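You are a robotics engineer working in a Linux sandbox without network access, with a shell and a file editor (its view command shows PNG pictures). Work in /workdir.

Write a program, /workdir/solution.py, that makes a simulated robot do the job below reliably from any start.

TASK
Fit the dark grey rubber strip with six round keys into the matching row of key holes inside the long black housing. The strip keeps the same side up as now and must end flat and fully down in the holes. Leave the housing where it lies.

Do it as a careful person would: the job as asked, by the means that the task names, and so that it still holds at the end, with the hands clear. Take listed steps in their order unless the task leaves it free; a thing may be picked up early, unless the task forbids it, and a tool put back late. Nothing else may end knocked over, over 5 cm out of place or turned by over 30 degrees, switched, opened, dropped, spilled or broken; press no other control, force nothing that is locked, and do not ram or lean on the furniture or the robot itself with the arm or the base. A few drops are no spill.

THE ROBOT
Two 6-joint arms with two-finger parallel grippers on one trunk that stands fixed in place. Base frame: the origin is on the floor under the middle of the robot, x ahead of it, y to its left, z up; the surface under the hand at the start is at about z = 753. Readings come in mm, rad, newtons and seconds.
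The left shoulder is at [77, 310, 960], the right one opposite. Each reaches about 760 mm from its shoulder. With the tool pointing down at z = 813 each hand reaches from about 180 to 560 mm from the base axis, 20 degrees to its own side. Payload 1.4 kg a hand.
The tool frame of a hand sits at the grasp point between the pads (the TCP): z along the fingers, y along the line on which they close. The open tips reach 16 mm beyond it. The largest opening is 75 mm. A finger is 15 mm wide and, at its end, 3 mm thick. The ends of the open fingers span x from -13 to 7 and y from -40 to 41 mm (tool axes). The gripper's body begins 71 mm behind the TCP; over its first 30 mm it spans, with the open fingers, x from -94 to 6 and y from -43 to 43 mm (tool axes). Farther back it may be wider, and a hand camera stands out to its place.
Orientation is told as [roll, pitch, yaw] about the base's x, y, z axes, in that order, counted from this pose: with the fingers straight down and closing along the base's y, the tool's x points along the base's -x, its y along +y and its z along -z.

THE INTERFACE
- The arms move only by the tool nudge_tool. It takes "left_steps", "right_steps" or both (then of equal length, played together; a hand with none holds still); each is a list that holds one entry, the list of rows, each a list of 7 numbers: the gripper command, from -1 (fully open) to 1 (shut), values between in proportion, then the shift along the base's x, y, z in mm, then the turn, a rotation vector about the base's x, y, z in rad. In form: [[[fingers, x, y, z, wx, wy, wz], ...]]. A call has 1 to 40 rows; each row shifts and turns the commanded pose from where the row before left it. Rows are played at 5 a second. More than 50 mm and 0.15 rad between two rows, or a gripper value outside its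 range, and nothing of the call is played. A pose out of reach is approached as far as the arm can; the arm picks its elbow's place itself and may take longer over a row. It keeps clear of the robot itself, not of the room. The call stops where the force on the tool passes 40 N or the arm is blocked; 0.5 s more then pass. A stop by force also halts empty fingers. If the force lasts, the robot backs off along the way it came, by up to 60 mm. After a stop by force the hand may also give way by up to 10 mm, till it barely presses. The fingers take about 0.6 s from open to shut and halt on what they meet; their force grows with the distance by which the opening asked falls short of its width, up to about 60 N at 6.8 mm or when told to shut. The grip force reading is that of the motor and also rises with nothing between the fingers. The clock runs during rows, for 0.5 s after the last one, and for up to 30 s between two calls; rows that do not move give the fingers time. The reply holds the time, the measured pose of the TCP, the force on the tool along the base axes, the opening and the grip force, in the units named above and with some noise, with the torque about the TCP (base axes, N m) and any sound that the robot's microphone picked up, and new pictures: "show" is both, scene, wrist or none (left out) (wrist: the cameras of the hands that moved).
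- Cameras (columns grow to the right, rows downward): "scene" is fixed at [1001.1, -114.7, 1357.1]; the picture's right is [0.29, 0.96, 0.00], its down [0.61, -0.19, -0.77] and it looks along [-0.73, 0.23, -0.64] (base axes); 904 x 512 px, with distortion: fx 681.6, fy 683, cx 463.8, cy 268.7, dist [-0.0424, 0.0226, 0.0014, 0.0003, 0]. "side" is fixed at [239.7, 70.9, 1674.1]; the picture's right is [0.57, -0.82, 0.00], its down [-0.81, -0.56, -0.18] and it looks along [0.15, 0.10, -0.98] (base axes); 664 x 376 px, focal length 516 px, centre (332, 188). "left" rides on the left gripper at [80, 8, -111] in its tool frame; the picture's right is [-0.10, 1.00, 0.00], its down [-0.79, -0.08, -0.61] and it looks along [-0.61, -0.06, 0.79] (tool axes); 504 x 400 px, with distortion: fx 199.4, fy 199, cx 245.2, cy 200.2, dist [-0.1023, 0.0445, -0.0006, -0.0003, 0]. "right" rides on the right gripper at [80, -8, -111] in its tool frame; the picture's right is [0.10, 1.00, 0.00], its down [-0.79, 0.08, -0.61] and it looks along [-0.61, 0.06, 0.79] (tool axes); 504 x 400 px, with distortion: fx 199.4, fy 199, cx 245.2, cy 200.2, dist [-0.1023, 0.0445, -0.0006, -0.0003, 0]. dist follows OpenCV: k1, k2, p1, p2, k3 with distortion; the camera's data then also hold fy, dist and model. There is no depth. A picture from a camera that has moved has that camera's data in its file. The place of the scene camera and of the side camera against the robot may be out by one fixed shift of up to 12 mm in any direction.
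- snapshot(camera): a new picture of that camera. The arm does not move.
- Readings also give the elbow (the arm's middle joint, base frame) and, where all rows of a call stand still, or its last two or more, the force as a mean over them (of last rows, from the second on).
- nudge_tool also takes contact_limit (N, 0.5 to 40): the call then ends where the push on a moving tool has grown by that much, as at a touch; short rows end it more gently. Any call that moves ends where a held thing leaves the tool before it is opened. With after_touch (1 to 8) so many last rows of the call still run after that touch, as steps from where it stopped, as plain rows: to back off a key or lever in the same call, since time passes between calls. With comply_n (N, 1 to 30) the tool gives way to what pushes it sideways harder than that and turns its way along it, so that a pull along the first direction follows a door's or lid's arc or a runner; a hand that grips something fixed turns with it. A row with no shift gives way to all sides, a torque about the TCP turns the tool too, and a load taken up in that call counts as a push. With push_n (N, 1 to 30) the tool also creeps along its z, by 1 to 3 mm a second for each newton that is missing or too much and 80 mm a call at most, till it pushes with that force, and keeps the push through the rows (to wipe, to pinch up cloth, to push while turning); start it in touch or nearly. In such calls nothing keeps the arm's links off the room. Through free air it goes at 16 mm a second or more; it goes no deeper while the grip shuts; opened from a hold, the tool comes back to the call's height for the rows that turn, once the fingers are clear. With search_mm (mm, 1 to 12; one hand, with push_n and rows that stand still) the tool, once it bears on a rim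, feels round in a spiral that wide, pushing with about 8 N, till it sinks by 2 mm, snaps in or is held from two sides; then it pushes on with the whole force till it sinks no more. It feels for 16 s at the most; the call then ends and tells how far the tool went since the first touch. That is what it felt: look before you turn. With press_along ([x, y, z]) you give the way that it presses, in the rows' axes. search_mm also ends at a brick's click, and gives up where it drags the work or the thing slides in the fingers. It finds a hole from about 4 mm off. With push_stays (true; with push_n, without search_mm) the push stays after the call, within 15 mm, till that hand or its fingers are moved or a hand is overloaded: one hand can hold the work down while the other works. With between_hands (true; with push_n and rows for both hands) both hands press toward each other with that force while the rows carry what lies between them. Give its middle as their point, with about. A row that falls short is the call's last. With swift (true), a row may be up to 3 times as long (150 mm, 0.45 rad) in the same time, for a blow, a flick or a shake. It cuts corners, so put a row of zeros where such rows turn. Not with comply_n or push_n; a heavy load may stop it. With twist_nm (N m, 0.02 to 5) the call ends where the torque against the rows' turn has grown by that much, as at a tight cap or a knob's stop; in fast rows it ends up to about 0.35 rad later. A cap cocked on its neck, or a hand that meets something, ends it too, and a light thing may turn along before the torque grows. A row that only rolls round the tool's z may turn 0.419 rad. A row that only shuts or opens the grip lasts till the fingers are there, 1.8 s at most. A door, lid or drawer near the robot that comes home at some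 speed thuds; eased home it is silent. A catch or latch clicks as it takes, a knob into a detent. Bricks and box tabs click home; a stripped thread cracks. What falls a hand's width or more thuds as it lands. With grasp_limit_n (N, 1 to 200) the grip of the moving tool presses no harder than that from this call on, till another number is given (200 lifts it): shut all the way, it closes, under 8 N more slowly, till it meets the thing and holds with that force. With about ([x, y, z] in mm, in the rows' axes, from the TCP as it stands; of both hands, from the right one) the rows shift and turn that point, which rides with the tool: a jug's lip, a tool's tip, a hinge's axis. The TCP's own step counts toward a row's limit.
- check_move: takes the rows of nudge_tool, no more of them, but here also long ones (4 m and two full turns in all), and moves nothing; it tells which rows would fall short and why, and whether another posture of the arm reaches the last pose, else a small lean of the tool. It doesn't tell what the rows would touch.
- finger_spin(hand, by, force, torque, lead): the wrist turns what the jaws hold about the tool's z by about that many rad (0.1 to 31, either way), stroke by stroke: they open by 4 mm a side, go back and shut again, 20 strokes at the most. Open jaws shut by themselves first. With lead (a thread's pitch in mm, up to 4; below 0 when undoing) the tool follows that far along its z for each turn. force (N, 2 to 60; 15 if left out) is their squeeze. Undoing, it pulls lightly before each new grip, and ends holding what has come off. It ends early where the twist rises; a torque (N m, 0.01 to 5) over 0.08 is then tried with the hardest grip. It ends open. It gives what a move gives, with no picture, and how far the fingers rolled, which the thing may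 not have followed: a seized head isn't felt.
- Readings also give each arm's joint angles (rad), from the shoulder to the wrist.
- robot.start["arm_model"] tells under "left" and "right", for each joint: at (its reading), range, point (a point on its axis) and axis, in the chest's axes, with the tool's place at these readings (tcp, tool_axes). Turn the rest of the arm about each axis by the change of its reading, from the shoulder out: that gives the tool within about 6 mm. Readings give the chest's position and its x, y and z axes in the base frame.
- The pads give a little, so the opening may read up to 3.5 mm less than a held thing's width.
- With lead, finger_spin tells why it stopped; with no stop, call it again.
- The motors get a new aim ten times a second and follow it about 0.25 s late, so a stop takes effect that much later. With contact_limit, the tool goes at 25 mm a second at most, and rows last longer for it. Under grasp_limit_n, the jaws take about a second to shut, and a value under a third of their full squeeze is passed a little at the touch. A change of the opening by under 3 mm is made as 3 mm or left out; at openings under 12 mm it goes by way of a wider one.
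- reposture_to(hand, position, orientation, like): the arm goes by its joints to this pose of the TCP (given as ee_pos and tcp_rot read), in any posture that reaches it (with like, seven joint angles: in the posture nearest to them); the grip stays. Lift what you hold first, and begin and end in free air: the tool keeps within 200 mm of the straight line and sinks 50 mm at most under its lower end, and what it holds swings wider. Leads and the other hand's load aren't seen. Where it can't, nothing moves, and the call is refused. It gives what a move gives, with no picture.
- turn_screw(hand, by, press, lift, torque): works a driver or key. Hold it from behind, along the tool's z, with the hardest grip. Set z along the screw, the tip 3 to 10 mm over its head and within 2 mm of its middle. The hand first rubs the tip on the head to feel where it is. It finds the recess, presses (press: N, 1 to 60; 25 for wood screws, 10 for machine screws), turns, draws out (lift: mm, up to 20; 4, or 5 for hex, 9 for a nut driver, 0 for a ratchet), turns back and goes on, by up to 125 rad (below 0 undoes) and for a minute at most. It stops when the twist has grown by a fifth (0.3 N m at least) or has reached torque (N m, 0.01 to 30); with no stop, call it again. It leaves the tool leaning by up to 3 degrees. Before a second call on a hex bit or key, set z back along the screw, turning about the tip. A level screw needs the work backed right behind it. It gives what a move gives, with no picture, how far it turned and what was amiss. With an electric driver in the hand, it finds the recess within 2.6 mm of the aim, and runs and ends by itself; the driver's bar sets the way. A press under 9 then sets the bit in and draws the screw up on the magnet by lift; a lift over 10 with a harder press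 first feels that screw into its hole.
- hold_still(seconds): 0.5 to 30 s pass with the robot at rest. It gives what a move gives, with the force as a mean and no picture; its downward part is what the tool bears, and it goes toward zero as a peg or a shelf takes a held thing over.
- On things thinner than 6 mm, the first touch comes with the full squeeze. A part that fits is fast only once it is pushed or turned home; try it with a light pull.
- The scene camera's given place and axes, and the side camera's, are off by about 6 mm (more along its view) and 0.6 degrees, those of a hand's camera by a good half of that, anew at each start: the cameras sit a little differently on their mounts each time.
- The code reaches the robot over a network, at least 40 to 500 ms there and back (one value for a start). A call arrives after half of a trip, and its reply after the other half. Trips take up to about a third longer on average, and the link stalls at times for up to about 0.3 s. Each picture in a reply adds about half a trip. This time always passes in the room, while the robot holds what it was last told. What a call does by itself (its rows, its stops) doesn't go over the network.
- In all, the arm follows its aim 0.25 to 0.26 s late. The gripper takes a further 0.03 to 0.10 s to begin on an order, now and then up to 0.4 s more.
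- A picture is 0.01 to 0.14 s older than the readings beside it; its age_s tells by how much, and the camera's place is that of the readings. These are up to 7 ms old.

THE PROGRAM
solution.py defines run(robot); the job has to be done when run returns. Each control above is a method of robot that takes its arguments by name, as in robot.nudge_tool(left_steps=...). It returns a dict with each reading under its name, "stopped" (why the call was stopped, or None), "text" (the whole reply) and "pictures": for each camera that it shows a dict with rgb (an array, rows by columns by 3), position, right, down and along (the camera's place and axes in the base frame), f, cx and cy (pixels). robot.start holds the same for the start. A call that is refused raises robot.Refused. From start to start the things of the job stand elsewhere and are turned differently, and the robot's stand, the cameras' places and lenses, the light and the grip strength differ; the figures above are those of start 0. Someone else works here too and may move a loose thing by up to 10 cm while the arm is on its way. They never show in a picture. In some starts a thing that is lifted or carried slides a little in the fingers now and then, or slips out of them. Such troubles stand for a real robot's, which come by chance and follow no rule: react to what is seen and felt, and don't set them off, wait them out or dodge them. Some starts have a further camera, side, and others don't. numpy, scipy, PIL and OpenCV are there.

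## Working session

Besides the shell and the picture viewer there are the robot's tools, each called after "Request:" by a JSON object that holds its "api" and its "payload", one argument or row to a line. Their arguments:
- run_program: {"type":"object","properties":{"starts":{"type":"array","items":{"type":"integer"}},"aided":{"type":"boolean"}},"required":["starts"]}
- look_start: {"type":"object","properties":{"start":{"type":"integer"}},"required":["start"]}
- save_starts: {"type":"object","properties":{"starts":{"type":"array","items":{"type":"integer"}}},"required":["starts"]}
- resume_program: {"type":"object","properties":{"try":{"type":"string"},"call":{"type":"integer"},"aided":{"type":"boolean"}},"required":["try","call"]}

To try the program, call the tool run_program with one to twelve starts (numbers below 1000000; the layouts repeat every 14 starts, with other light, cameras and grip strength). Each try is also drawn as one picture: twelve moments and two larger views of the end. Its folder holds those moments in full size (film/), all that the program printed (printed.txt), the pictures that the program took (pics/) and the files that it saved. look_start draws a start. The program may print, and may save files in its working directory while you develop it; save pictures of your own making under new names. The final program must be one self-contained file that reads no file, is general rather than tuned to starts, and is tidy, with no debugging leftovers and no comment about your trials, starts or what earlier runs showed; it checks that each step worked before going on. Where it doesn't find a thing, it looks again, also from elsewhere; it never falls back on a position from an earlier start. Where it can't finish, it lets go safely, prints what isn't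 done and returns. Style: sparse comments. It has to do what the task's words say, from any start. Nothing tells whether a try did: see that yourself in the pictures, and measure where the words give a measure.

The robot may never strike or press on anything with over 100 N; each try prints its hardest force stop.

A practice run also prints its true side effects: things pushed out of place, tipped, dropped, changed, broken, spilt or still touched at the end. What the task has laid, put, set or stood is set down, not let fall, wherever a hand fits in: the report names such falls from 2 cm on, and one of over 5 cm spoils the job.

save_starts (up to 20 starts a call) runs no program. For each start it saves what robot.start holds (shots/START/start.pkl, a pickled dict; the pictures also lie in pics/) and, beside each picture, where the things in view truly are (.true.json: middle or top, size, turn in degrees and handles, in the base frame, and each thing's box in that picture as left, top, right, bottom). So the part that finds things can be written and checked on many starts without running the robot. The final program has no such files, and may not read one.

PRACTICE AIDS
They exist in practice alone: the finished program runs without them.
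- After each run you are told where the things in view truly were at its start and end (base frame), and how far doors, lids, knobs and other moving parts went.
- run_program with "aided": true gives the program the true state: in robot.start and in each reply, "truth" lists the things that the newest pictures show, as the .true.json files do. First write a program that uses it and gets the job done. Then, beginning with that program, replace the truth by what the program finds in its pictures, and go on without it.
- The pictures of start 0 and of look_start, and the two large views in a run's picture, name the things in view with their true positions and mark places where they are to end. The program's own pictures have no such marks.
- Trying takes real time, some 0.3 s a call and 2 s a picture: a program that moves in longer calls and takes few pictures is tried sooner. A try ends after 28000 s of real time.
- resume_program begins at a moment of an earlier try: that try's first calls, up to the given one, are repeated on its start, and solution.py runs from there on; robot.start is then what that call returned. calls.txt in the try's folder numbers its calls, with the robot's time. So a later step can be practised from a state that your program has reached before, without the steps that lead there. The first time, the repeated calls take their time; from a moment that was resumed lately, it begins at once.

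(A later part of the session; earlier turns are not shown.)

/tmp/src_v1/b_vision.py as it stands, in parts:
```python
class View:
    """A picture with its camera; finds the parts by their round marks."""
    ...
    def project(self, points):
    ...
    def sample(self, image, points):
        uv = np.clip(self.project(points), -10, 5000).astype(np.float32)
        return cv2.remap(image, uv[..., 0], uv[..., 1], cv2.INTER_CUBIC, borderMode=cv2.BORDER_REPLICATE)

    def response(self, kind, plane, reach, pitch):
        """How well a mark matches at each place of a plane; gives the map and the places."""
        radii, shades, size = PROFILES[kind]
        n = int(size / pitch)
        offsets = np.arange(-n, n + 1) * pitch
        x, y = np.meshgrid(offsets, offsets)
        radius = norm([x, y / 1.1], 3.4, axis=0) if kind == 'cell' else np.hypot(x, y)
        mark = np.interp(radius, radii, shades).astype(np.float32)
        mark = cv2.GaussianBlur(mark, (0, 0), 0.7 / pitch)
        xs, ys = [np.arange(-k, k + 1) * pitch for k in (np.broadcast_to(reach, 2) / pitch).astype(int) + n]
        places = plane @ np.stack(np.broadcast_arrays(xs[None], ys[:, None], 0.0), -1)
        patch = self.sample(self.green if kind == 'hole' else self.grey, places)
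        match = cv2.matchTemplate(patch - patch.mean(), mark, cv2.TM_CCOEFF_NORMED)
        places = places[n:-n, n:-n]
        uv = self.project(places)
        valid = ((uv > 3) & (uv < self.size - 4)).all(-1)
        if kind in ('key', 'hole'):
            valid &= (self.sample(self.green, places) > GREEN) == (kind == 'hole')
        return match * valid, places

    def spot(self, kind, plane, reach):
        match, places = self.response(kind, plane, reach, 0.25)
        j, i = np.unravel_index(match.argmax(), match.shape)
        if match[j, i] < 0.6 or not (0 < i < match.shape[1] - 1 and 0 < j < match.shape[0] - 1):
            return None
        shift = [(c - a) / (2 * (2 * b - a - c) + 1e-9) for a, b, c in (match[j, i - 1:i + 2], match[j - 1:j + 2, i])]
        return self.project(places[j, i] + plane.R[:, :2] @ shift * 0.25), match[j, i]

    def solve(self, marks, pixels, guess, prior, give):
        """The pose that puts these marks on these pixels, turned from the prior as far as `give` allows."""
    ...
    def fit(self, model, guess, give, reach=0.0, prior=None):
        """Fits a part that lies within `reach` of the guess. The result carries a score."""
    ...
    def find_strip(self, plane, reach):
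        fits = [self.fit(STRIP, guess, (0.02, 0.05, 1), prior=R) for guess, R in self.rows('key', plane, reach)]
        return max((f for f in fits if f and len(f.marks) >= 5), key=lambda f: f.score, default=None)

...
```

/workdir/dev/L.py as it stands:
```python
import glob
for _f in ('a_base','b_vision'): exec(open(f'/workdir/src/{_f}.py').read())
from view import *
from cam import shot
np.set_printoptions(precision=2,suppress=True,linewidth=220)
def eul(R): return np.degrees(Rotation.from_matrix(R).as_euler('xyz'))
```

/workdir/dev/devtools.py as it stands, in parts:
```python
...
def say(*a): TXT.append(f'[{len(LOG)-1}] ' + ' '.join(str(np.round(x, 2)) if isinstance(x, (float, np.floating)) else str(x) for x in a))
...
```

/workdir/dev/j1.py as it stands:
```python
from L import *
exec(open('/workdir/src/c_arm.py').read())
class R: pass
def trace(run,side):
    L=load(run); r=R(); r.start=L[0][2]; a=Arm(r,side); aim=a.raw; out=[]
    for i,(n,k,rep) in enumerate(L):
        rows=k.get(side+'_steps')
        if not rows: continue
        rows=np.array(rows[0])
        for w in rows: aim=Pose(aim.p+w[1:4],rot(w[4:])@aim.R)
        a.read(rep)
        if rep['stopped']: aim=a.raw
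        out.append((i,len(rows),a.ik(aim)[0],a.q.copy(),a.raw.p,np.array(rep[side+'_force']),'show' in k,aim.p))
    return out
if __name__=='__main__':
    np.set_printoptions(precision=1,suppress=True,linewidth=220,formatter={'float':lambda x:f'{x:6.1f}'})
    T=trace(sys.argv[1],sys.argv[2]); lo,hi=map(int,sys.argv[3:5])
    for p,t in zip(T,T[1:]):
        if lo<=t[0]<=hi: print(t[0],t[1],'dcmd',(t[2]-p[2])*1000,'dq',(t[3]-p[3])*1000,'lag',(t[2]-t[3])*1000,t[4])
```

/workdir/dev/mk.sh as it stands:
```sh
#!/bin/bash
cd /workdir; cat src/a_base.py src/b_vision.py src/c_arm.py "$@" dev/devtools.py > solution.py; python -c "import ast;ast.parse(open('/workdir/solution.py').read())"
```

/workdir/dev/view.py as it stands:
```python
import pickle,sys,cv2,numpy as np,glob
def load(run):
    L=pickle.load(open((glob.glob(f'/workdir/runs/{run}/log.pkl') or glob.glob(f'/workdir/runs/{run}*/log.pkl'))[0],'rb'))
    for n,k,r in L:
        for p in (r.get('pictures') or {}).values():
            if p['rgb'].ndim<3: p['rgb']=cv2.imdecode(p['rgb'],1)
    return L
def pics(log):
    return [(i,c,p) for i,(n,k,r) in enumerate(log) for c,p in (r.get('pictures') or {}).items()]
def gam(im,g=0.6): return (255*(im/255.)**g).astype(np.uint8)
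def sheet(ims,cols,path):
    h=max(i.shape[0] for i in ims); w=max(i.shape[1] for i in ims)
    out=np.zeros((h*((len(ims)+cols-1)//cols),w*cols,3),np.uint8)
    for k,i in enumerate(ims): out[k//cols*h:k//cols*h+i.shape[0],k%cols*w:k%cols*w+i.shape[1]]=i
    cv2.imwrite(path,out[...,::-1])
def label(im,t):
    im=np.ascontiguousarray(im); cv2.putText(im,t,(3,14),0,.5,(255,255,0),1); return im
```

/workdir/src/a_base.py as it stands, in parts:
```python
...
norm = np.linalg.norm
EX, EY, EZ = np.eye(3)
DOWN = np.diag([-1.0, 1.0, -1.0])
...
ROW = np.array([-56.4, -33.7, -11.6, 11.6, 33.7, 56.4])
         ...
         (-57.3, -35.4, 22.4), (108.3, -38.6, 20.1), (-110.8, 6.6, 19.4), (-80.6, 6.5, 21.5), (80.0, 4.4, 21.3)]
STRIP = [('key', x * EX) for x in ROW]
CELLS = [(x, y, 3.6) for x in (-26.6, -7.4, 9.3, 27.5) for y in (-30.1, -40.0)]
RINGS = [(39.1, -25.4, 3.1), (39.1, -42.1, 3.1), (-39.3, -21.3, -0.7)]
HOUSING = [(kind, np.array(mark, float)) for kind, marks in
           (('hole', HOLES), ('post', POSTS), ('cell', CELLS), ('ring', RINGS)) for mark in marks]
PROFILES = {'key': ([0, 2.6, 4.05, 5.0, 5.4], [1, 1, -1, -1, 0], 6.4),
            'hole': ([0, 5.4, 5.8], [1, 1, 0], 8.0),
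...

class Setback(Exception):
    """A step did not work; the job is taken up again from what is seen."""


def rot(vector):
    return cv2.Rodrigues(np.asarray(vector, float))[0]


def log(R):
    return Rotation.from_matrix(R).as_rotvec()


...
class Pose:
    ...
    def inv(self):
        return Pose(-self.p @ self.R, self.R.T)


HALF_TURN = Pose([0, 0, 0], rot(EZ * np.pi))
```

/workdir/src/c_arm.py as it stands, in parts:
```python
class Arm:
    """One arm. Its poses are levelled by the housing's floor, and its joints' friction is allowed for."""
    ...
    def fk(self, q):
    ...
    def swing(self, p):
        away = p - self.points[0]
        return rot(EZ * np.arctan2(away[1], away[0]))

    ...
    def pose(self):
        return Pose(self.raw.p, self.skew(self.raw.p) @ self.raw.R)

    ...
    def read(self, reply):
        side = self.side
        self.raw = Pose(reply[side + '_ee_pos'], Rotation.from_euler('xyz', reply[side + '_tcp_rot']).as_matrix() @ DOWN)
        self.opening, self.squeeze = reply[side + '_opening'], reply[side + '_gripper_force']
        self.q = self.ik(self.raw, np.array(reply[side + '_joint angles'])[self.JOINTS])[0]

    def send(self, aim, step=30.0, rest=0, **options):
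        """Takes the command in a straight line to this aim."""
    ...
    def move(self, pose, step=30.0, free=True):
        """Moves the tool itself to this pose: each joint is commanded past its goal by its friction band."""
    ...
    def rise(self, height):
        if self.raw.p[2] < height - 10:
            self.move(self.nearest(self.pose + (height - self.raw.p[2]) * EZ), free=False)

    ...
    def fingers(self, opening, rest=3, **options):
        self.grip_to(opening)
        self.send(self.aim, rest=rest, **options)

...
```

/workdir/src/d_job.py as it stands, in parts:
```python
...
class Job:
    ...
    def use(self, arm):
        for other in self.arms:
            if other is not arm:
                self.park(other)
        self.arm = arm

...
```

View /tmp/a.png

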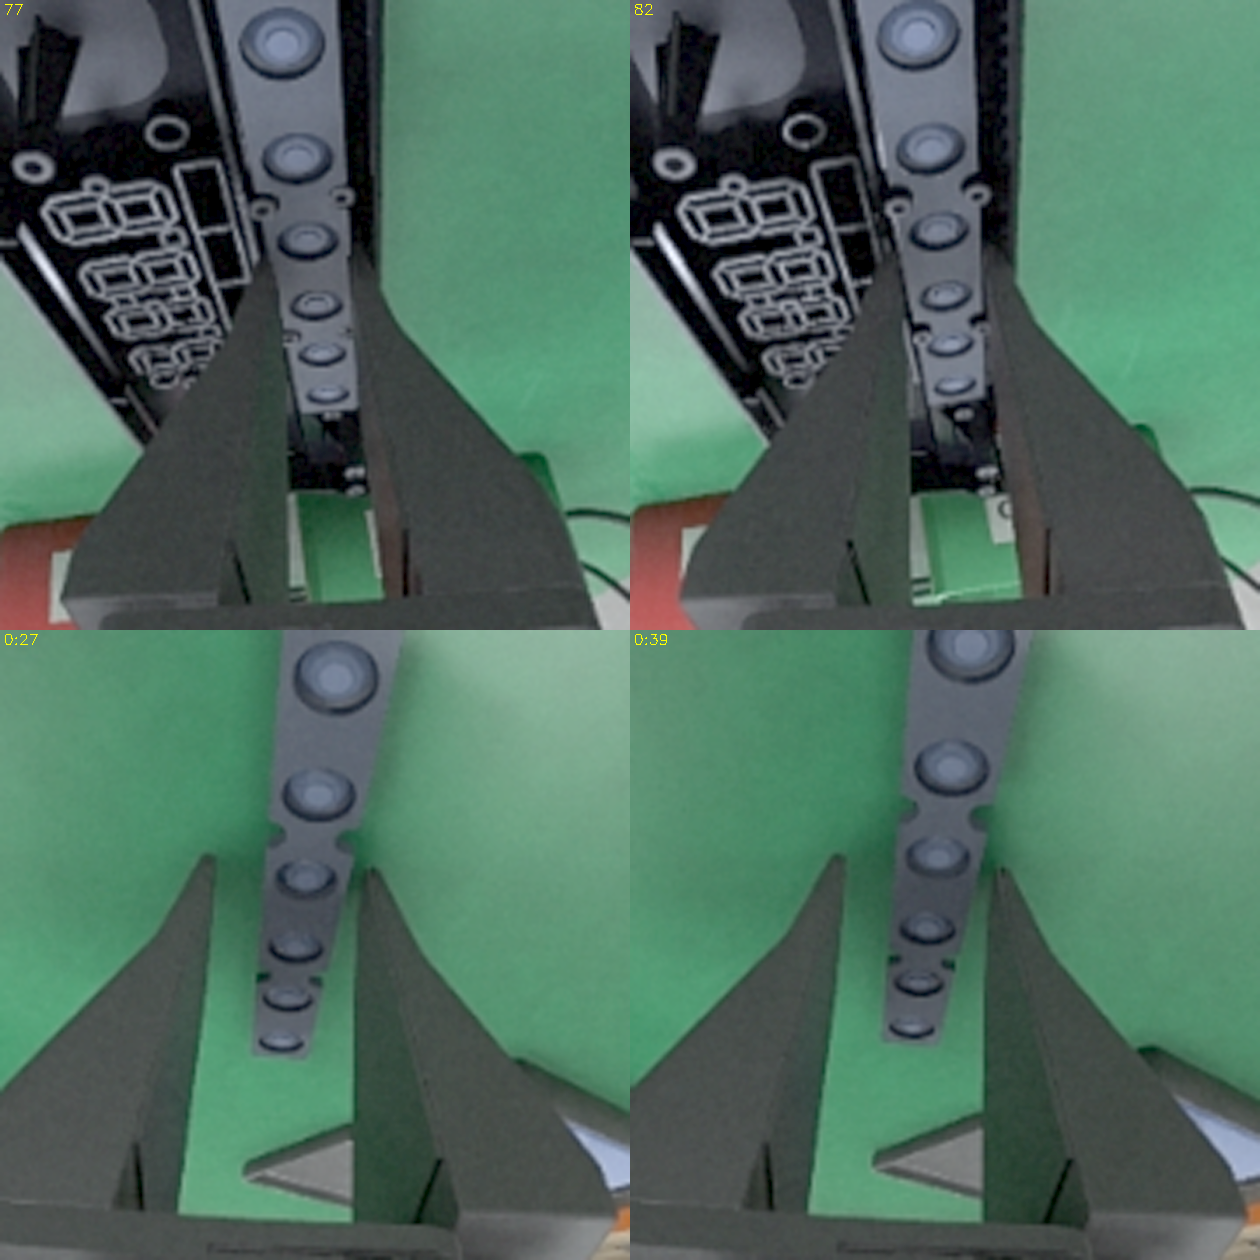

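```bash
cd /workdir/dev; cat >> view.py <<'E'
def scat(x,y,t,c=None,w=260,h=200,xr=None,yr=None):
    im=np.full((h,w,3),255,np.uint8); xr=xr or np.abs(x).max()*1.05; yr=yr or np.abs(y).max()*1.05
    cv2.line(im,(w//2,0),(w//2,h),(200,200,200)); cv2.line(im,(0,h//2),(w,h//2),(200,200,200)); cv2.rectangle(im,(0,0),(w-1,h-1),(0,0,0))
    for i in range(len(x)): cv2.circle(im,(int(w/2+x[i]/xr*w/2),int(h/2-y[i]/yr*h/2)),2,(255,0,0) if c is not None and c[i] else (0,0,255),-1)
    cv2.putText(im,f'{t} x{xr:.3g} y{yr:.3g}',(3,12),0,.38,(0,0,0),1); return im
E
cat > j2.py <<'E'
from j1 import *
runs=[('021_start1','right'),('021_start11','left'),('021_start5','left'),('019_start11','left')]
ims=[]
for k,(run,side) in enumerate(runs):
    L=load(run); T=trace(run,side); r=R(); r.start=L[0][2]; a=Arm(r,side); X=[]
    for t in T[3:78]:
        rep=L[t[0]][2]; J=a.fk(t[3])[1]
        tau=J[:3].T@t[5]/1000+J[3:].T@np.array(rep[side+'_torque'])
        X.append(np.r_[(t[2]-t[3])*1000,tau,t[6],t[3][2]])
    X=np.array(X)
    for j in range(5): ims.append(scat(X[:,j],X[:,6+j],f'{run} j{j}',X[:,12]))
sheet(ims,5,'/tmp/a.png')
E
python j2.py
```

```text
(no output)
```

View /tmp/a.png

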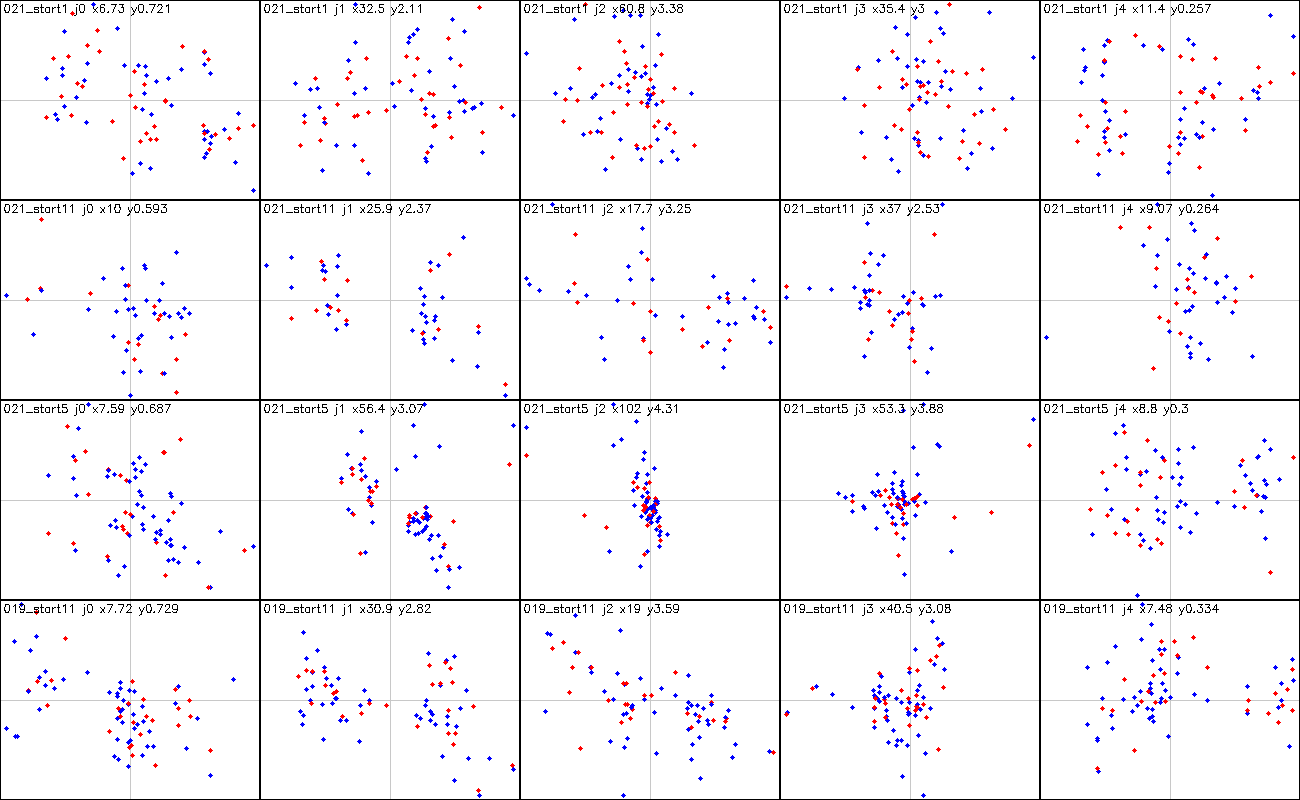

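```bash
cd /workdir; cat > dev/x5.py <<'E'

def run(robot):
    job = Job(robot); arm = job.arms[1]; job.use(arm)
    for p, t in (([480, 4, 830], 12), ([435, -105, 830], 12)):
        arm.move(Pose(np.array(p) + [0, 0, 30], rot(-EY * np.radians(t)) @ DOWN))
        arm.move(Pose(p, rot(-EY * np.radians(t)) @ DOWN))
        say('still', arm.q)
        for k in range(6): arm.send(arm.aim, rest=4)
        say('grip')
        for w in (0, 30, 0, 30): arm.fingers(w, rest=5)
        r = arm.swing(arm.raw.p) @ EX
        for name, v, n in (('down', -EZ, 12), ('up', EZ, 24), ('down', -EZ, 24), ('in', -r, 12), ('out', r, 12)):
            say(name)
            for k in range(n): arm.send(arm.aim + v)
    arm.rise(900)
E
dev/mk.sh src/d_job.py dev/x5.py
```

```text
(no output)
```

Request:
{"api": "run_program", "payload": {
  "starts": [1],
  "aided": true
}}

```text
start 1: the program ran to its end; ended at 188 s after 194 calls; force stops 0; side effects: none; picture: runs/022_start1/film.png
truly, at the start (base frame, mm): silicone key strip middle [423.0, 28.0, 757.0], turned 18.0 degrees; key holes top [435.0, -105.0, 755.0], turned 167.0 degrees; lot card middle [366.0, -250.0, 761.0], turned -90.0 degrees; panel housing middle [440.0, -84.0, 768.0], turned 167.0 degrees; key strip tray middle [490.0, -250.0, 771.0], turned -92.0 degrees; inspection stamp middle [400.0, 185.0, 792.0], turned 0.0 degrees; circuit board middle [414.0, -407.0, 793.0], turned -135.0 degrees; circuit board middle [461.0, -396.0, 765.0], turned -149.0 degrees; circuit board middle [429.0, -399.0, 766.0], turned -105.0 degrees; circuit board middle [473.0, -404.0, 784.0], turned -115.0 degrees; circuit board middle [416.0, -426.0, 783.0], turned -93.0 degrees; circuit board middle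 [496.0, -401.0, 772.0], turned 94.0 degrees; circuit board middle [443.0, -449.0, 774.0], turned -126.0 degrees; circuit board middle [549.0, -396.0, 771.0], turned -84.0 degrees; circuit board middle [478.0, -469.0, 774.0], turned -139.0 degrees; ink pad middle [535.0, 192.0, 761.0], turned -90.0 degrees
truly, at the end (base frame, mm): silicone key strip middle [413.0, 86.0, 757.0], turned 0.0 degrees; key holes top [435.0, -105.0, 755.0], turned 167.0 degrees; panel housing middle [440.0, -84.0, 768.0], turned 167.0 degrees; key strip tray middle [490.0, -250.0, 771.0], turned -92.0 degrees; lot card middle [366.0, -250.0, 761.0], turned -90.0 degrees; red reject bin middle [700.0, -105.0, 783.0], turned -89.0 degrees; circuit board middle [699.0, -106.0, 762.0], turned 3.0 degrees; inspection stamp middle [400.0, 185.0, 792.0], turned 0.0 degrees; green tested bin middle [700.0, 20.0, 783.0], turned -91.0 degrees; circuit board middle [461.0, -396.0, 765.0], turned -149.0 degrees; circuit board middle [496.0, -401.0, 772.0], turned 94.0 degrees; circuit board middle [414.0, -407.0, 793.0], turned -135.0 degrees; circuit board middle [701.0, 20.0, 762.0], turned -3.0 degrees; circuit board middle [473.0, -404.0, 784.0], turned -115.0 degrees; circuit board middle [429.0, -399.0, 766.0], turned -105.0 degrees; ink pad middle [535.0, 192.0, 761.0], turned -90.0 degrees
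truly, parts that move: tester lid turns from 0 (shut) to 100 (open) degrees: -0 at the start, -0 to -0 on the way, -0 at the end
```

```bash
cd /workdir/dev; cat ../runs/022_start1/log.txt; python - <<'E'
from j1 import *
L=load('022_start1'); side='right'; T=trace('022_start1',side)
r=R(); r.start=L[0][2]; a=Arm(r,side)
im=np.full((900,1400,3),255,np.uint8)
for half,sel in enumerate((T[1:96],T[97:192])):
  for k,j in enumerate((1,2,3)):
    y0=150+300*k; x0=20+700*half
    q=np.array([L[t[0]][2][side+'_joint angles'][a.JOINTS[j]] for t in sel]); c=np.array([t[2][j] for t in sel]); m=(c.max()+c.min())/2
    for g in range(-60,61,10): cv2.line(im,(x0,y0-2*g),(x0+670,y0-2*g),(230,230,230))
    for v,col in ((c,(255,0,0)),(q,(0,0,255))):
        pts=np.c_[x0+np.arange(len(v))*7,y0-(v-m)*2000].astype(np.int32); cv2.polylines(im,[pts],False,col,1)
        for p in pts: cv2.circle(im,tuple(map(int,p)),2,col,-1)
sheet([im],1,'/tmp/a.png')
E
```

```text
[3] still [0.61 1.12 0.68 1.15 1.69 0.6 ]
[9] grip
[13] down
[25] up
[49] down
[73] in
[85] out
[99] still [0.47 0.66 1.53 0.76 1.67 0.46]
[105] grip
[109] down
[121] up
[145] down
[169] in
[181] out
```

View /tmp/a.png

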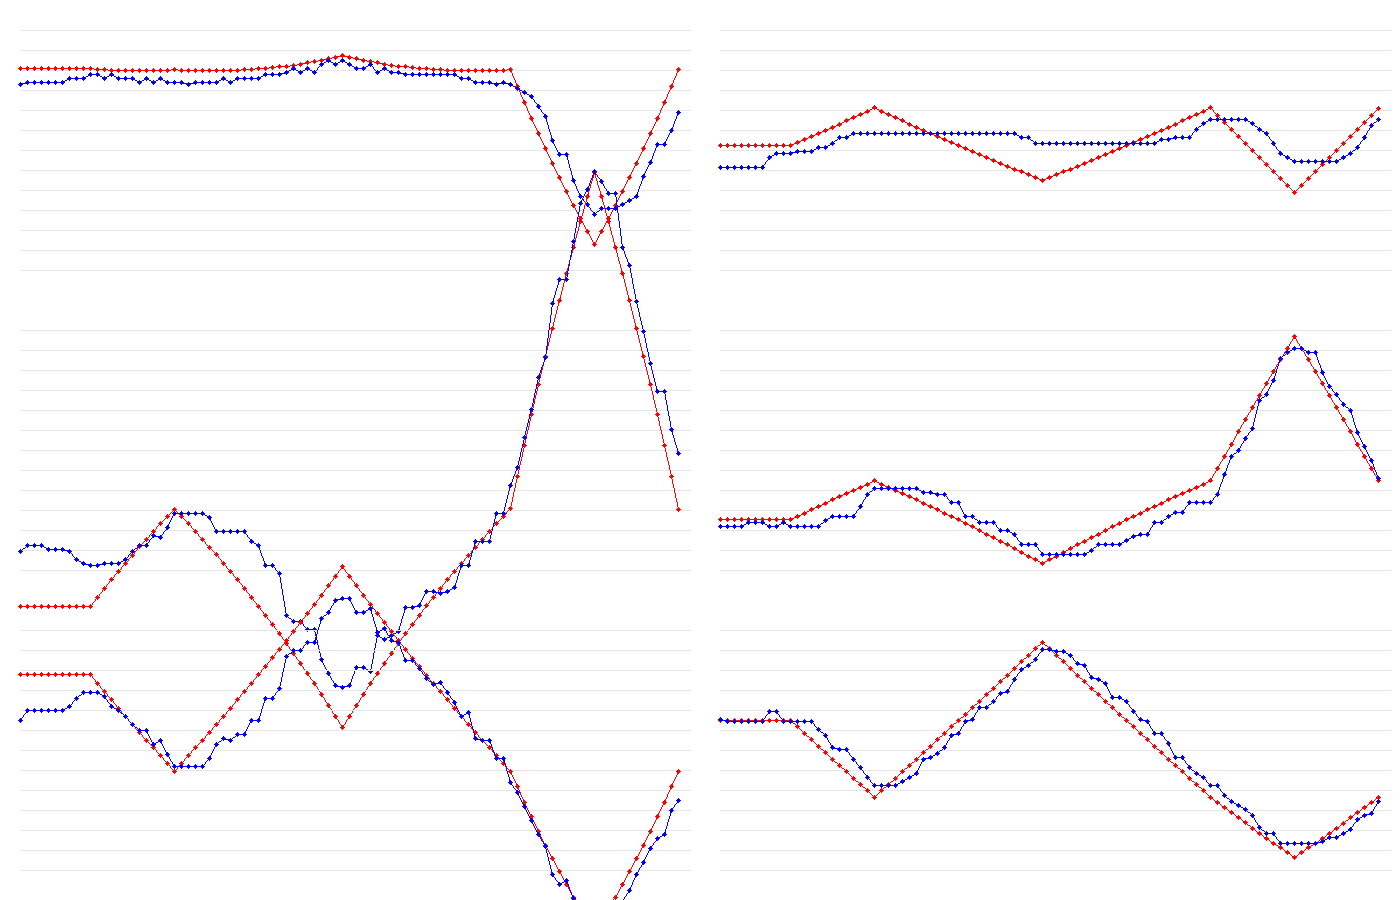

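```bash
cd /workdir/dev; cat > k1.py <<'E'
from L import *
import re,os
# collect strip views from logs
S=[]
for run in sorted(os.listdir('/workdir/runs')):
    if not os.path.exists(f'/workdir/runs/{run}/log.pkl') or run[:3]<'013' or run[:3]=='022': continue
    L=load(run); prev=None
    for i,c,p in pics(L):
        if c not in('left','right') or i==0: continue
        v=View(p); tcp=np.array(L[i][2].get(c+'_ee_pos',[0,0,0]))
        if tcp[2]>830 or tcp[2]==0: continue
        s=v.find_strip(Pose(tcp-[0,0,22]),(90,60))
        if s is None or len(s.marks)<5: continue
        if s.R[0,0]<0: s=s@HALF_TURN
        S.append((run,i,c,p,s.p,s.R))
print(len(S)); pickle.dump(S,open('S.pkl','wb'))
E
time python k1.py; cat > k2.py <<'E'
from L import *
S=pickle.load(open('S.pkl','rb'))
xs,ys=np.meshgrid(np.arange(-9,9.01,.1),np.arange(-9,9.01,.1)); G=np.stack([xs,ys,0*xs],-1)
bins={}
for run,i,c,p,sp,R in S:
    v=View(p); s=Pose(sp,R); eye=s.inv@v.pose.p
    for x in ROW:
        t=(x-eye[0])/eye[2]; im=v.sample(v.grey,s@(G+x*EX)); im=im/np.median(im[40:140,[5,175]])
        bins.setdefault(int(np.clip(t/.25,0,7)),[]).append(im)
ims=[label(np.repeat(np.clip((np.median(bins[b],0)-.6)*320,0,255).astype(np.uint8)[...,None],3,2),f'{b*.25+.12} n{len(bins[b])}') for b in sorted(bins)]
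ims=[cv2.resize(i,None,fx=1.8,fy=1.8) for i in ims]
sheet(ims,4,'/tmp/a.png')
E
python k2.py
```

```text
188
real	0m58.483s
user	0m58.163s
sys	0m0.420s
```

View /tmp/a.png

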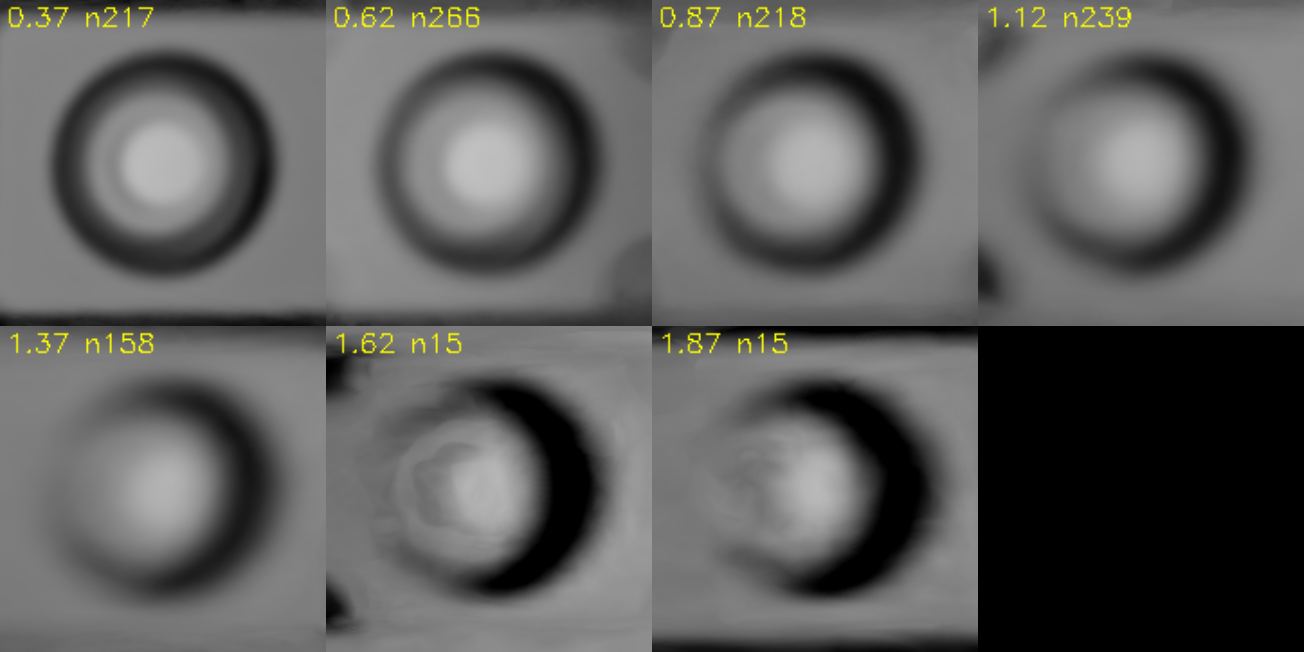

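```bash
cd /workdir/dev; cat > k3.py <<'E'
from L import *
from scipy.optimize import minimize
S=pickle.load(open('S.pkl','rb'))
pitch=.25; n=int(7.2/pitch); m=8
o=np.arange(-n,n+1)*pitch; X,Y=np.meshgrid(o,o)
xs,ys=np.meshgrid(np.arange(-n-m,n+m+1)*pitch,np.arange(-n-m,n+m+1)*pitch); G=np.stack([xs,ys,0*xs],-1)
P=[]
for run,i,c,p,sp,R in S[::3]:
    v=View(p); s=Pose(sp,R); eye=s.inv@v.pose.p
    for x in ROW:
        t=(x*EX-eye)[:2]/eye[2]; im=v.sample(v.grey,s@(G+x*EX))
        uv=v.project(s@(x*EX+np.array([[0,0,0],[1,0,0],[0,1,0.]]))); sc=norm(uv[1:]-uv[0],axis=1)
        P.append((t,sc,im-im.mean()))
def tpl(w,t,sc):
    rr,rf,df,rp,dp,sf,sp,bl=w
    d=lambda r,dep: np.clip((r-np.hypot(X+t[0]*dep,Y+t[1]*dep))/pitch+.5,0,1)
    T=d(rr,0)*(-1+(1+sf)*d(rf,df)); pill=d(rp,dp); T=T*(1-pill)+pill*sp
    return cv2.GaussianBlur(T.astype(np.float32),(0,0),sigmaX=bl/sc[0]/pitch,sigmaY=bl/sc[1]/pitch)
def sc_(w): return np.array([cv2.matchTemplate(im,tpl(w,t,sc),cv2.TM_CCOEFF_NORMED).max() for t,sc,im in P])
w=np.array([6.1,4.3,1,2.3,0,.25,1,.8])
r=minimize(lambda w:-sc_(w).mean(),w,method='Nelder-Mead',options=dict(maxfev=700,initial_simplex=w+np.r_[np.zeros((1,8)),np.eye(8)*.25]))
print(r.x,-r.fun); q=sc_(r.x); t=np.array([p[0][0] for p in P])
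for b in np.arange(0,2,.25): k=(t>b)&(t<=b+.25); print(b,k.sum(),q[k].mean() if k.any() else '',q[k].min() if k.any() else '')
E
python k3.py
```

```text
[ 6.14  4.6   1.11  2.6   0.12 -0.02  0.5   0.69] 0.9293542504310608
0.0 0  
0.25 71 0.95957077 0.9403401
0.5 91 0.9173942 0.70516115
0.75 73 0.9039011 0.7877287
1.0 78 0.93415636 0.89181644
1.25 55 0.9409574 0.8277957
1.5 5 0.88682127 0.8463653
1.75 3 0.91931915 0.9020818
```

```bash
cd /workdir; python - <<'E'
p='src/a_base.py'; s=open(p).read()
i=s.index("PROFILES = "); j=s.index("class Setback")
s=s[:i]+'''# How each mark looks: half its patch, and nested discs as (radius, depth, shade).
LOOKS = {'key': (7.2, [(6.15, 0, -1), (4.6, 1.1, 0), (2.6, 0.1, 0.5)]),
         'hole': (8.0, [(5.6, 0, 0), (5.6, 0.1, 1)]),
         'post': (3.8, [(2.6, 0, 1), (1.05, 0, 0)]),
         'ring': (4.2, [(3.55, 0, 1), (2.25, 0, 0)]),
         'cell': (6.0, [(6.65, 0, 1), (4.95, 0, 0), (4.15, 0, 1), (2.1, 0, 0)])}


'''+s[j:]
open(p,'w').write(s)
p='src/b_vision.py'; s=open(p).read()
i=s.index("    def response("); j=s.index("        xs, ys = [np.arange(-k")
s=s[:i]+'''    def draw(self, kind, plane, pitch):
        """A mark at the plane's origin as this camera would see it, laid back onto the plane."""
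        size, discs = LOOKS[kind]
        offsets = np.arange(-int(size / pitch), int(size / pitch) + 1) * pitch
        eye = plane.inv @ self.pose.p
        mark, rim = 0.0, None
        for radius, depth, shade in discs:
            x, y = np.meshgrid(offsets - depth * eye[0] / eye[2], offsets - depth * eye[1] / eye[2])
            out = norm([x, y / 1.1], 3.4, axis=0) if kind == 'cell' else np.hypot(x, y)
            cover = np.clip((radius - out) / pitch + 0.5, 0, 1)
            rim = cover if rim is None else rim
            mark = mark + (shade - mark) * cover
        blur = np.clip(0.7 / norm(self.project(plane @ np.eye(3)[:2]) - self.project(plane.p), axis=1), 0.4, 1.2) / pitch
        return cv2.GaussianBlur((mark * rim).astype(np.float32), (0, 0), sigmaX=blur[0], sigmaY=blur[1])

    def response(self, kind, plane, reach, pitch):
        """How well a mark matches at each place of a plane; gives the map and the places."""
        mark = self.draw(kind, plane, pitch)
        n = len(mark) // 2
'''+s[j:]
open(p,'w').write(s)
E
cd dev; cat > k4.py <<'E'
from L import *
from scipy.optimize import minimize
D=pickle.load(open('D2.pkl','rb'))[::2]
V=[View(d[2]) for d in D]; H=[Pose(d[3],d[4]) for d in D]
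def evalk(kind,items): return np.array([v.response(kind,pl,1.5,.25)[0].max() for v,pl in items])
for kind,idx in (('hole',[(0,0),(1,0),(1,1)]),('post',[(0,0),(1,0),(1,2)]),('ring',[(0,0),(1,0)]),('cell',[(0,0),(1,0),(2,0),(3,0)])):
    items=[(v,h@Pose(x)) for v,h in zip(V,H) for k,x in HOUSING if k==kind]
    q=evalk(kind,items); items=[it for it,a in zip(items,q) if a>.62][::2]
    size,discs=LOOKS[kind]; A=np.array(discs,float)
    def f(w):
        B=A.copy()
        for (a,b),x in zip(idx,w): B[a,b]=x
        LOOKS[kind]=(size,B); return -evalk(kind,items).mean()
    w=np.array([A[a,b] for a,b in idx]); f0=f(w)
    r=minimize(f,w,method='Nelder-Mead',options=dict(maxfev=120,initial_simplex=w+np.r_[np.zeros((1,len(w))),np.eye(len(w))*.3]))
    print(kind,len(items),w,f0,r.x,r.fun)
E
python k4.py
```

```text
hole 96 [5.6 5.6 0.1] -0.9171772 [5.55 5.27 2.03] -0.9419752955436707
post 193 [2.6  1.05 0.  ] -0.8443322 [ 2.84  1.02 -0.06] -0.8567800521850586
ring 36 [3.55 2.25] -0.8101046 [3.82 2.42] -0.8923320770263672
cell 184 [6.65 4.95 4.15 2.1 ] -0.84587926 [6.74 4.84 4.2  2.01] -0.8552113175392151
```

```bash
cd /workdir; python - <<'E'
p='src/a_base.py'; s=open(p).read()
s=s.replace("[(5.6, 0, 0), (5.6, 0.1, 1)]","[(5.55, 0, 0), (5.3, 2.0, 1)]").replace("(3.8, [(2.6, 0, 1), (1.05, 0, 0)])","(3.8, [(2.8, 0, 1), (1.0, 0, 0)])").replace("(4.2, [(3.55, 0, 1), (2.25, 0, 0)])","(4.4, [(3.8, 0, 1), (2.4, 0, 0)])").replace("[(6.65, 0, 1), (4.95, 0, 0), (4.15, 0, 1), (2.1, 0, 0)]","[(6.7, 0, 1), (4.85, 0, 0), (4.2, 0, 1), (2.0, 0, 0)]")
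open(p,'w').write(s)
E
cd dev; python ba.py; cat > k5.py <<'E'
from L import *
S=pickle.load(open('S.pkl','rb'))
res=[]; 
for run,i,c,p,sp,R in S:
    v=View(p); s=v.fit(STRIP,Pose(sp,R),(.003,.1,.05),3)
    if s is None: print(run,i,None); continue
    d=Pose(sp,R).inv@s
    # along-row residuals
    if len(s.marks)==6:
        e=[]
        for k,x in STRIP:
            h=v.spot(k,s@Pose(x),1.5); J=np.array([v.project(s@(x+u))-v.project(s@x) for u in (EX,EY)]).T
            e.append(np.linalg.solve(J,h[0]-v.project(s@x)))
        res.append(np.r_[np.array(e).T.ravel(),d.p,eul(d.R)[1]])
    else: print(run,i,len(s.marks),s.misses)
res=np.array(res); print(len(res)); print(res.mean(0)); print(res.std(0))
E
python k5.py
```

```text
hole [-56.21  -0.04   1.05] [ 0.09 -0.04  1.05] 60 q 0.95 rms 0.28
hole [-33.59  -0.01   0.94] [ 0.01 -0.01  0.94] 64 q 0.95 rms 0.53
hole [-11.71  -0.05   0.88] [-0.01 -0.05  0.88] 64 q 0.95 rms 0.29
hole [11.21 -0.06  0.84] [ 0.01 -0.06  0.84] 64 q 0.95 rms 0.29
hole [33.54 -0.03  0.76] [-0.06 -0.03  0.76] 60 q 0.93 rms 0.46
hole [56.67 -0.02  0.96] [-0.03 -0.02  0.96] 55 q 0.92 rms 0.34
post [-69.51   0.4    6.06] [-0.01  0.   -0.24] 59 q 0.87 rms 0.39
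post [69.88  0.34  5.85] [ 0.08  0.04 -0.45] 62 q 0.87 rms 0.21
post [-23.55  -7.63   6.1 ] [-0.05 -0.03 -0.2 ] 56 q 0.88 rms 0.21
post [-23.57   6.92   6.02] [-0.07  0.02 -0.28] 55 q 0.92 rms 0.21
post [23.47 -7.64  6.06] [-0.03 -0.04 -0.24] 44 q 0.91 rms 0.27
post [23.43  6.89  5.98] [ 0.03 -0.01 -0.32] 47 q 0.91 rms 0.35
post [-36.1  -34.3    6.49] [ 0.   -0.   -0.01] 52 q 0.79 rms 0.20
post [  1.27 -34.46   6.4 ] [-0.03 -0.06  0.  ] 72 q 0.76 rms 0.25
post [ 37.6  -34.45   6.12] [-0.   -0.05 -0.08] 51 q 0.77 rms 0.24
post [-108.81  -35.39   22.35] [-0.01  0.01 -0.05] 26 q 0.85 rms 0.32
post [-57.33 -35.34  22.35] [-0.03  0.06 -0.05] 48 q 0.85 rms 0.30
post [108.4  -38.52  19.96] [ 0.1   0.08 -0.14] 22 q 0.87 rms 0.19
post [-110.86    6.63   19.15] [-0.06  0.03 -0.25] 44 q 0.87 rms 0.25
post [-80.58   6.61  21.19] [ 0.02  0.11 -0.31] 69 q 0.86 rms 0.28
post [80.05  4.49 20.86] [ 0.05  0.09 -0.44] 66 q 0.87 rms 0.21
cell [-26.57 -30.14   3.59] [ 0.03 -0.04 -0.01] 90 q 0.86 rms 0.08
cell [-26.54 -40.06   3.58] [ 0.06 -0.06 -0.02] 93 q 0.85 rms 0.09
cell [ -7.36 -30.16   3.52] [ 0.04 -0.06 -0.08] 93 q 0.86 rms 0.07
cell [ -7.38 -40.06   3.55] [ 0.02 -0.06 -0.05] 94 q 0.86 rms 0.07
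cell [  9.33 -30.16   3.48] [ 0.03 -0.06 -0.12] 93 q 0.85 rms 0.08
cell [  9.31 -40.07   3.52] [ 0.01 -0.07 -0.08] 95 q 0.85 rms 0.09
cell [ 27.49 -30.17   3.44] [-0.01 -0.07 -0.16] 83 q 0.84 rms 0.10
cell [ 27.52 -40.07   3.52] [ 0.02 -0.07 -0.08] 94 q 0.84 rms 0.10
ring [ 39.15 -25.43   2.97] [ 0.05 -0.03 -0.13] 49 q 0.87 rms 0.10
ring [ 39.17 -42.16   3.14] [ 0.07 -0.06  0.04] 57 q 0.83 rms 0.12
ring [-39.24 -21.37  -0.95] [ 0.06 -0.07 -0.25] 42 q 0.87 rms 0.14
[19, 14, 15, 16, 14, 14, 14, 14, 13, 17, 16, 17, 16, 16, 16, 16, 16, 15, 15, 15, 14, 19, 15, 14, 14, 13, 11, 16, 15, 16, 16, 16, 16, 16, 15, 16, 16]
188
[-0.03  0.1   0.04 -0.31  0.01  0.11  0.01 -0.   -0.03  0.    0.02 -0.    0.34  0.01 -0.37 -0.2 ]
[0.01 0.05 0.05 0.1  0.06 0.05 0.02 0.03 0.05 0.06 0.05 0.05 0.28 0.07 0.38 0.21]
```

```bash
cd /workdir/dev; cat > k5.py <<'E'
from L import *
S=pickle.load(open('S.pkl','rb'))
res={}
for run,i,c,p,sp,R in S:
    v=View(p); s=v.fit(STRIP,Pose(sp,R),(.003,.1,.05),3)
    d=Pose(sp,R).inv@s
    if len(s.marks)==6:
        e=[]
        for k,x in STRIP:
            h=v.spot(k,s@Pose(x),1.5); J=np.array([v.project(s@(x+u))-v.project(s@x) for u in (EX,EY)]).T
            e.append(np.linalg.solve(J,h[0]-v.project(s@x)))
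        res.setdefault(run,[]).append(np.r_[np.array(e).T[0],d.p,eul(d.R)[1]])
for r,x in res.items(): x=np.array(x); print(r,len(x),x.mean(0),x.std(0)[:6])
E
python k5.py
```

```text
014_start1 20 [-0.04  0.12  0.03 -0.27 -0.03  0.15  0.42  0.04 -0.51 -0.2 ] [0.   0.03 0.03 0.06 0.02 0.02]
014_start11 17 [-0.03  0.07  0.08 -0.35 -0.02  0.13  0.37 -0.07 -0.4  -0.25] [0.01 0.03 0.04 0.11 0.08 0.08]
018_start1 20 [-0.03  0.09  0.05 -0.31 -0.    0.11  0.31  0.03 -0.34 -0.11] [0.01 0.04 0.04 0.1  0.03 0.03]
018_start11 13 [-0.03  0.08  0.06 -0.36  0.02  0.1   0.24 -0.02 -0.2  -0.13] [0.01 0.04 0.02 0.12 0.06 0.06]
019_start1 22 [-0.03  0.09  0.07 -0.34 -0.01  0.13  0.37  0.04 -0.4  -0.14] [0.01 0.04 0.04 0.07 0.04 0.04]
019_start11 22 [-0.03  0.09  0.05 -0.33  0.02  0.1   0.47 -0.03 -0.57 -0.37] [0.01 0.03 0.05 0.11 0.09 0.06]
020_start11 10 [-0.04  0.12  0.03 -0.36  0.03  0.09  0.05  0.03  0.09  0.03] [0.   0.02 0.01 0.09 0.06 0.05]
021_start0 5 [-0.03  0.13 -0.03 -0.14 -0.04  0.13  0.3   0.02 -0.37 -0.28] [0.01 0.07 0.04 0.05 0.04 0.02]
021_start1 38 [-0.04  0.16 -0.01 -0.29  0.04  0.1   0.48  0.02 -0.51 -0.25] [0.   0.03 0.02 0.07 0.05 0.03]
021_start11 11 [-0.03  0.09  0.04 -0.36  0.07  0.06  0.23  0.01 -0.17 -0.13] [0.01 0.03 0.03 0.11 0.04 0.03]
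021_start5 10 [-0.01 -0.    0.13 -0.2  -0.07  0.14 -0.22 -0.01  0.13 -0.14] [0.   0.02 0.02 0.05 0.04 0.04]
```

```bash
cd /workdir; cat > dev/wm.py <<'E'
import pickle,numpy as np,textwrap
M=pickle.load(open('/workdir/dev/M.pkl','rb'))
z0=np.mean([x[2] for k,x in M if k=='hole'])
f=lambda k:', '.join('(%s)'%', '.join('%g'%(round(v,1)+0) for v in x-[0,0,z0]) for kk,x in M if kk==k)
def wrap(name,k):
    t=f(k).replace(', ',',~').replace('),~','), ')
    return textwrap.fill(name+' = ['+t+']',118,subsequent_indent=' '*(len(name)+4),break_on_hyphens=False).replace('~',' ')
print(wrap('POSTS','post')); print(wrap('RINGS','ring')); print(f('cell')); print(f('hole'))
E
python dev/wm.py; python - <<'E'
import subprocess
o=subprocess.check_output('python /workdir/dev/wm.py',shell=True,text=True)
posts=o[:o.index('RINGS')]; rings=o[o.index('RINGS'):].split('\n')[0]+'\n'
p='/workdir/src/a_base.py'; s=open(p).read()
i=s.index("ROW = "); j=s.index("HOUSING = [")
s=s[:i]+'''ROW = np.array([-56.45, -33.6, -11.45, 11.45, 33.6, 56.45])
HOLES = [(x, 0, 0) for x in (-56.2, -33.6, -11.7, 11.2, 33.5, 56.7)]
'''+posts+'''CELLS = [(x, y, 2.6) for x in (-26.55, -7.35, 9.3, 27.5) for y in (-30.15, -40.05)]
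'''+rings+'''STRIP = [('key', x * EX) for x in ROW]
'''+s[j:]
open(p,'w').write(s)
E
cd dev; cat > k6.py <<'E'
from L import *
for run,idx in (('019_start11',(60,62,64,66,68,82)),('019_start1',(61,)),('021_start1',(108,)),('021_start11',(53,)),('021_start5',(82,84))):
    L=load(run); d={i:(c,p) for i,c,p in pics(L)}
    for i in idx:
        c,p=d[i]; v=View(p); tcp=np.array(L[i][2][c+'_ee_pos'])
        s=v.find_strip(Pose(tcp-[0,0,30]),(90,60))
        if s.R[0,0]<0: s=s@HALF_TURN
        hs=[v.fit(HOUSING,s@Pose([0,0,-3],rot(EX*r))@e,(.1,.05,.05),8) for e in (Pose([0,0,0]),HALF_TURN) for r in (-.1,0,.1)]
        h=max([h for h in hs if h],key=lambda h:h.score); n=len(h.marks)
        if h.R[0,0]<0: h=h@HALF_TURN
        s=v.fit(STRIP,Pose(s.p,h.R),(.003,.1,.05),3); r=h.inv@s
        print(run,i,n,r.p,eul(r.R))
E
python k6.py
```

```text
POSTS = [(-69.5, 0.4, 5.2), (69.9, 0.3, 4.9), (-23.6, -7.6, 5.2), (-23.6, 6.9, 5.1), (23.5, -7.6, 5.2),
         (23.4, 6.9, 5.1), (-36.1, -34.3, 5.6), (1.3, -34.5, 5.5), (37.6, -34.4, 5.2), (-108.8, -35.4, 21.4),
         (-57.3, -35.3, 21.4), (108.4, -38.5, 19.1), (-110.9, 6.6, 18.2), (-80.6, 6.6, 20.3), (80, 4.5, 20)]
RINGS = [(39.1, -25.4, 2.1), (39.2, -42.2, 2.2), (-39.2, -21.4, -1.9)]
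(-26.6, -30.1, 2.7), (-26.5, -40.1, 2.7), (-7.4, -30.2, 2.6), (-7.4, -40.1, 2.6), (9.3, -30.2, 2.6), (9.3, -40.1, 2.6), (27.5, -30.2, 2.5), (27.5, -40.1, 2.6)
(-56.2, 0, 0.1), (-33.6, 0, 0), (-11.7, -0.1, 0), (11.2, -0.1, -0.1), (33.5, 0, -0.1), (56.7, 0, 0.1)
019_start11 60 14 [ 1.67 -0.37  0.92] [ 0.   -0.8  -0.41]
019_start11 62 14 [ 1.85 -0.16  0.65] [ 0.   -0.93 -0.5 ]
019_start11 64 15 [ 1.68 -0.22  1.05] [ 0.   -0.9  -0.57]
019_start11 66 16 [ 1.6  -0.14  0.92] [ 0.   -1.07 -0.39]
019_start11 68 15 [ 1.56 -0.16  0.99] [ 0.   -0.95 -0.44]
019_start11 82 15 [ 1.72 -0.38  0.72] [ 0.   -1.03 -0.35]
019_start1 61 16 [0.22 0.08 1.65] [-0.   -0.65  0.31]Traceback (most recent call last):
  File "/workdir/dev/k6.py", line 7, in <module>
    if s.R[0,0]<0: s=s@HALF_TURN
       ^^^
AttributeError: 'NoneType' object has no attribute 'R'
```

```bash
cd /workdir/dev; cat > k6.py <<'E'
from L import *
def pair(L,i,dz):
    d={i:(c,p) for i,c,p in pics(L)}
    c,p=d[i]; v=View(p); tcp=np.array(L[i][2][c+'_ee_pos'])
    s=v.find_strip(Pose(tcp-[0,0,dz]),(90,60))
    if s is None: return
    if s.R[0,0]<0: s=s@HALF_TURN
    hs=[v.fit(HOUSING,s@Pose([0,0,-3],rot(EX*r))@e,(.1,.05,.05),8) for e in (Pose([0,0,0]),HALF_TURN) for r in (-.1,0,.1)]
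    h=max([h for h in hs if h],key=lambda h:h.score); n=len(h.marks)
    if h.R[0,0]<0: h=h@HALF_TURN
    return v,h,s,n
if __name__=='__main__':
  for run,idx,dz in (('019_start11',(60,64,68,82),30),('019_start1',(61,),22),('021_start1',(108,),55),('021_start11',(53,),50),('021_start5',(82,84),15)):
    L=load(run)
    for i in idx:
        o=pair(L,i,dz)
        if not o: print(run,i,None); continue
        v,h,s,n=o
        s=v.fit(STRIP,Pose(s.p,h.R),(.003,.1,.05),3); r=h.inv@s
        s2=v.fit(STRIP,Pose(s.p,h.R),(.003,.0003,.05),3); r2=h.inv@s2
        e=[]
        for k,x in STRIP:
            hit=v.spot(k,s2@Pose(x),1.5); J=np.array([v.project(s2@(x+u))-v.project(s2@x) for u in (EX,EY)]).T
            e.append(np.linalg.solve(J,hit[0]-v.project(s2@x))[0])
        print(run,i,n,r.p,eul(r.R)[1:],'| flat',r2.p,np.array(e),'eye',h.inv@v.pose.p)
E
python k6.py
```

```text
019_start11 60 14 [ 1.67 -0.37  0.92] [-0.8  -0.41] | flat [ 0.97 -0.4   1.95] [ 0.07 -0.03 -0.17 -0.28  0.14  0.5 ] eye [-93.91  -3.58 114.58]
019_start11 64 15 [ 1.68 -0.22  1.05] [-0.9  -0.57] | flat [ 0.96 -0.27  2.19] [ 0.1  -0.09 -0.14 -0.19  0.11  0.51] eye [-93.26  -4.79 122.94]
019_start11 68 15 [ 1.56 -0.16  0.99] [-0.95 -0.44] | flat [ 0.88 -0.22  2.24] [ 0.12 -0.12 -0.15 -0.16  0.13  0.36] eye [-91.8   -6.12 139.22]
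019_start11 82 15 [ 1.72 -0.38  0.72] [-1.03 -0.35] | flat [ 0.98 -0.32  2.03] [ 0.12 -0.13 -0.17 -0.06  0.03  0.5 ] eye [-92.55   5.75 134.34]
019_start1 61 16 [0.22 0.08 1.65] [-0.65  0.31] | flat [-0.27  0.11  2.46] [ 0.07 -0.07 -0.08 -0.16  0.06  0.37] eye [-92.15   4.37 122.55]
021_start1 108 15 [1.06 0.69 1.08] [-1.   -0.01] | flat [0.22 0.78 2.62] [ 0.12 -0.1  -0.27 -0.09  0.2   0.18] eye [-102.35    9.13  157.69]
021_start11 53 15 [ 1.73 -0.59 -0.03] [-1.63 -0.05] | flat [ 0.59 -0.66  2.21] [ 0.24 -0.15 -0.25 -0.22  0.19  0.49] eye [-91.94  -5.34 149.7 ]
021_start5 82 14 [-0.63 -0.72  2.68] [ 0.32 -0.49] | flat [ 0.03 -0.69  2.14] [-0.02 -0.02  0.11  0.13 -0.02 -0.33] eye [-119.47   -5.4    92.04]
021_start5 84 15 [-0.86 -0.75  2.89] [ 0.39 -0.47] | flat [-0.06 -0.72  2.22] [-0.02 -0.02  0.13  0.13 -0.01 -0.41] eye [-119.53   -5.89   92.08]
```

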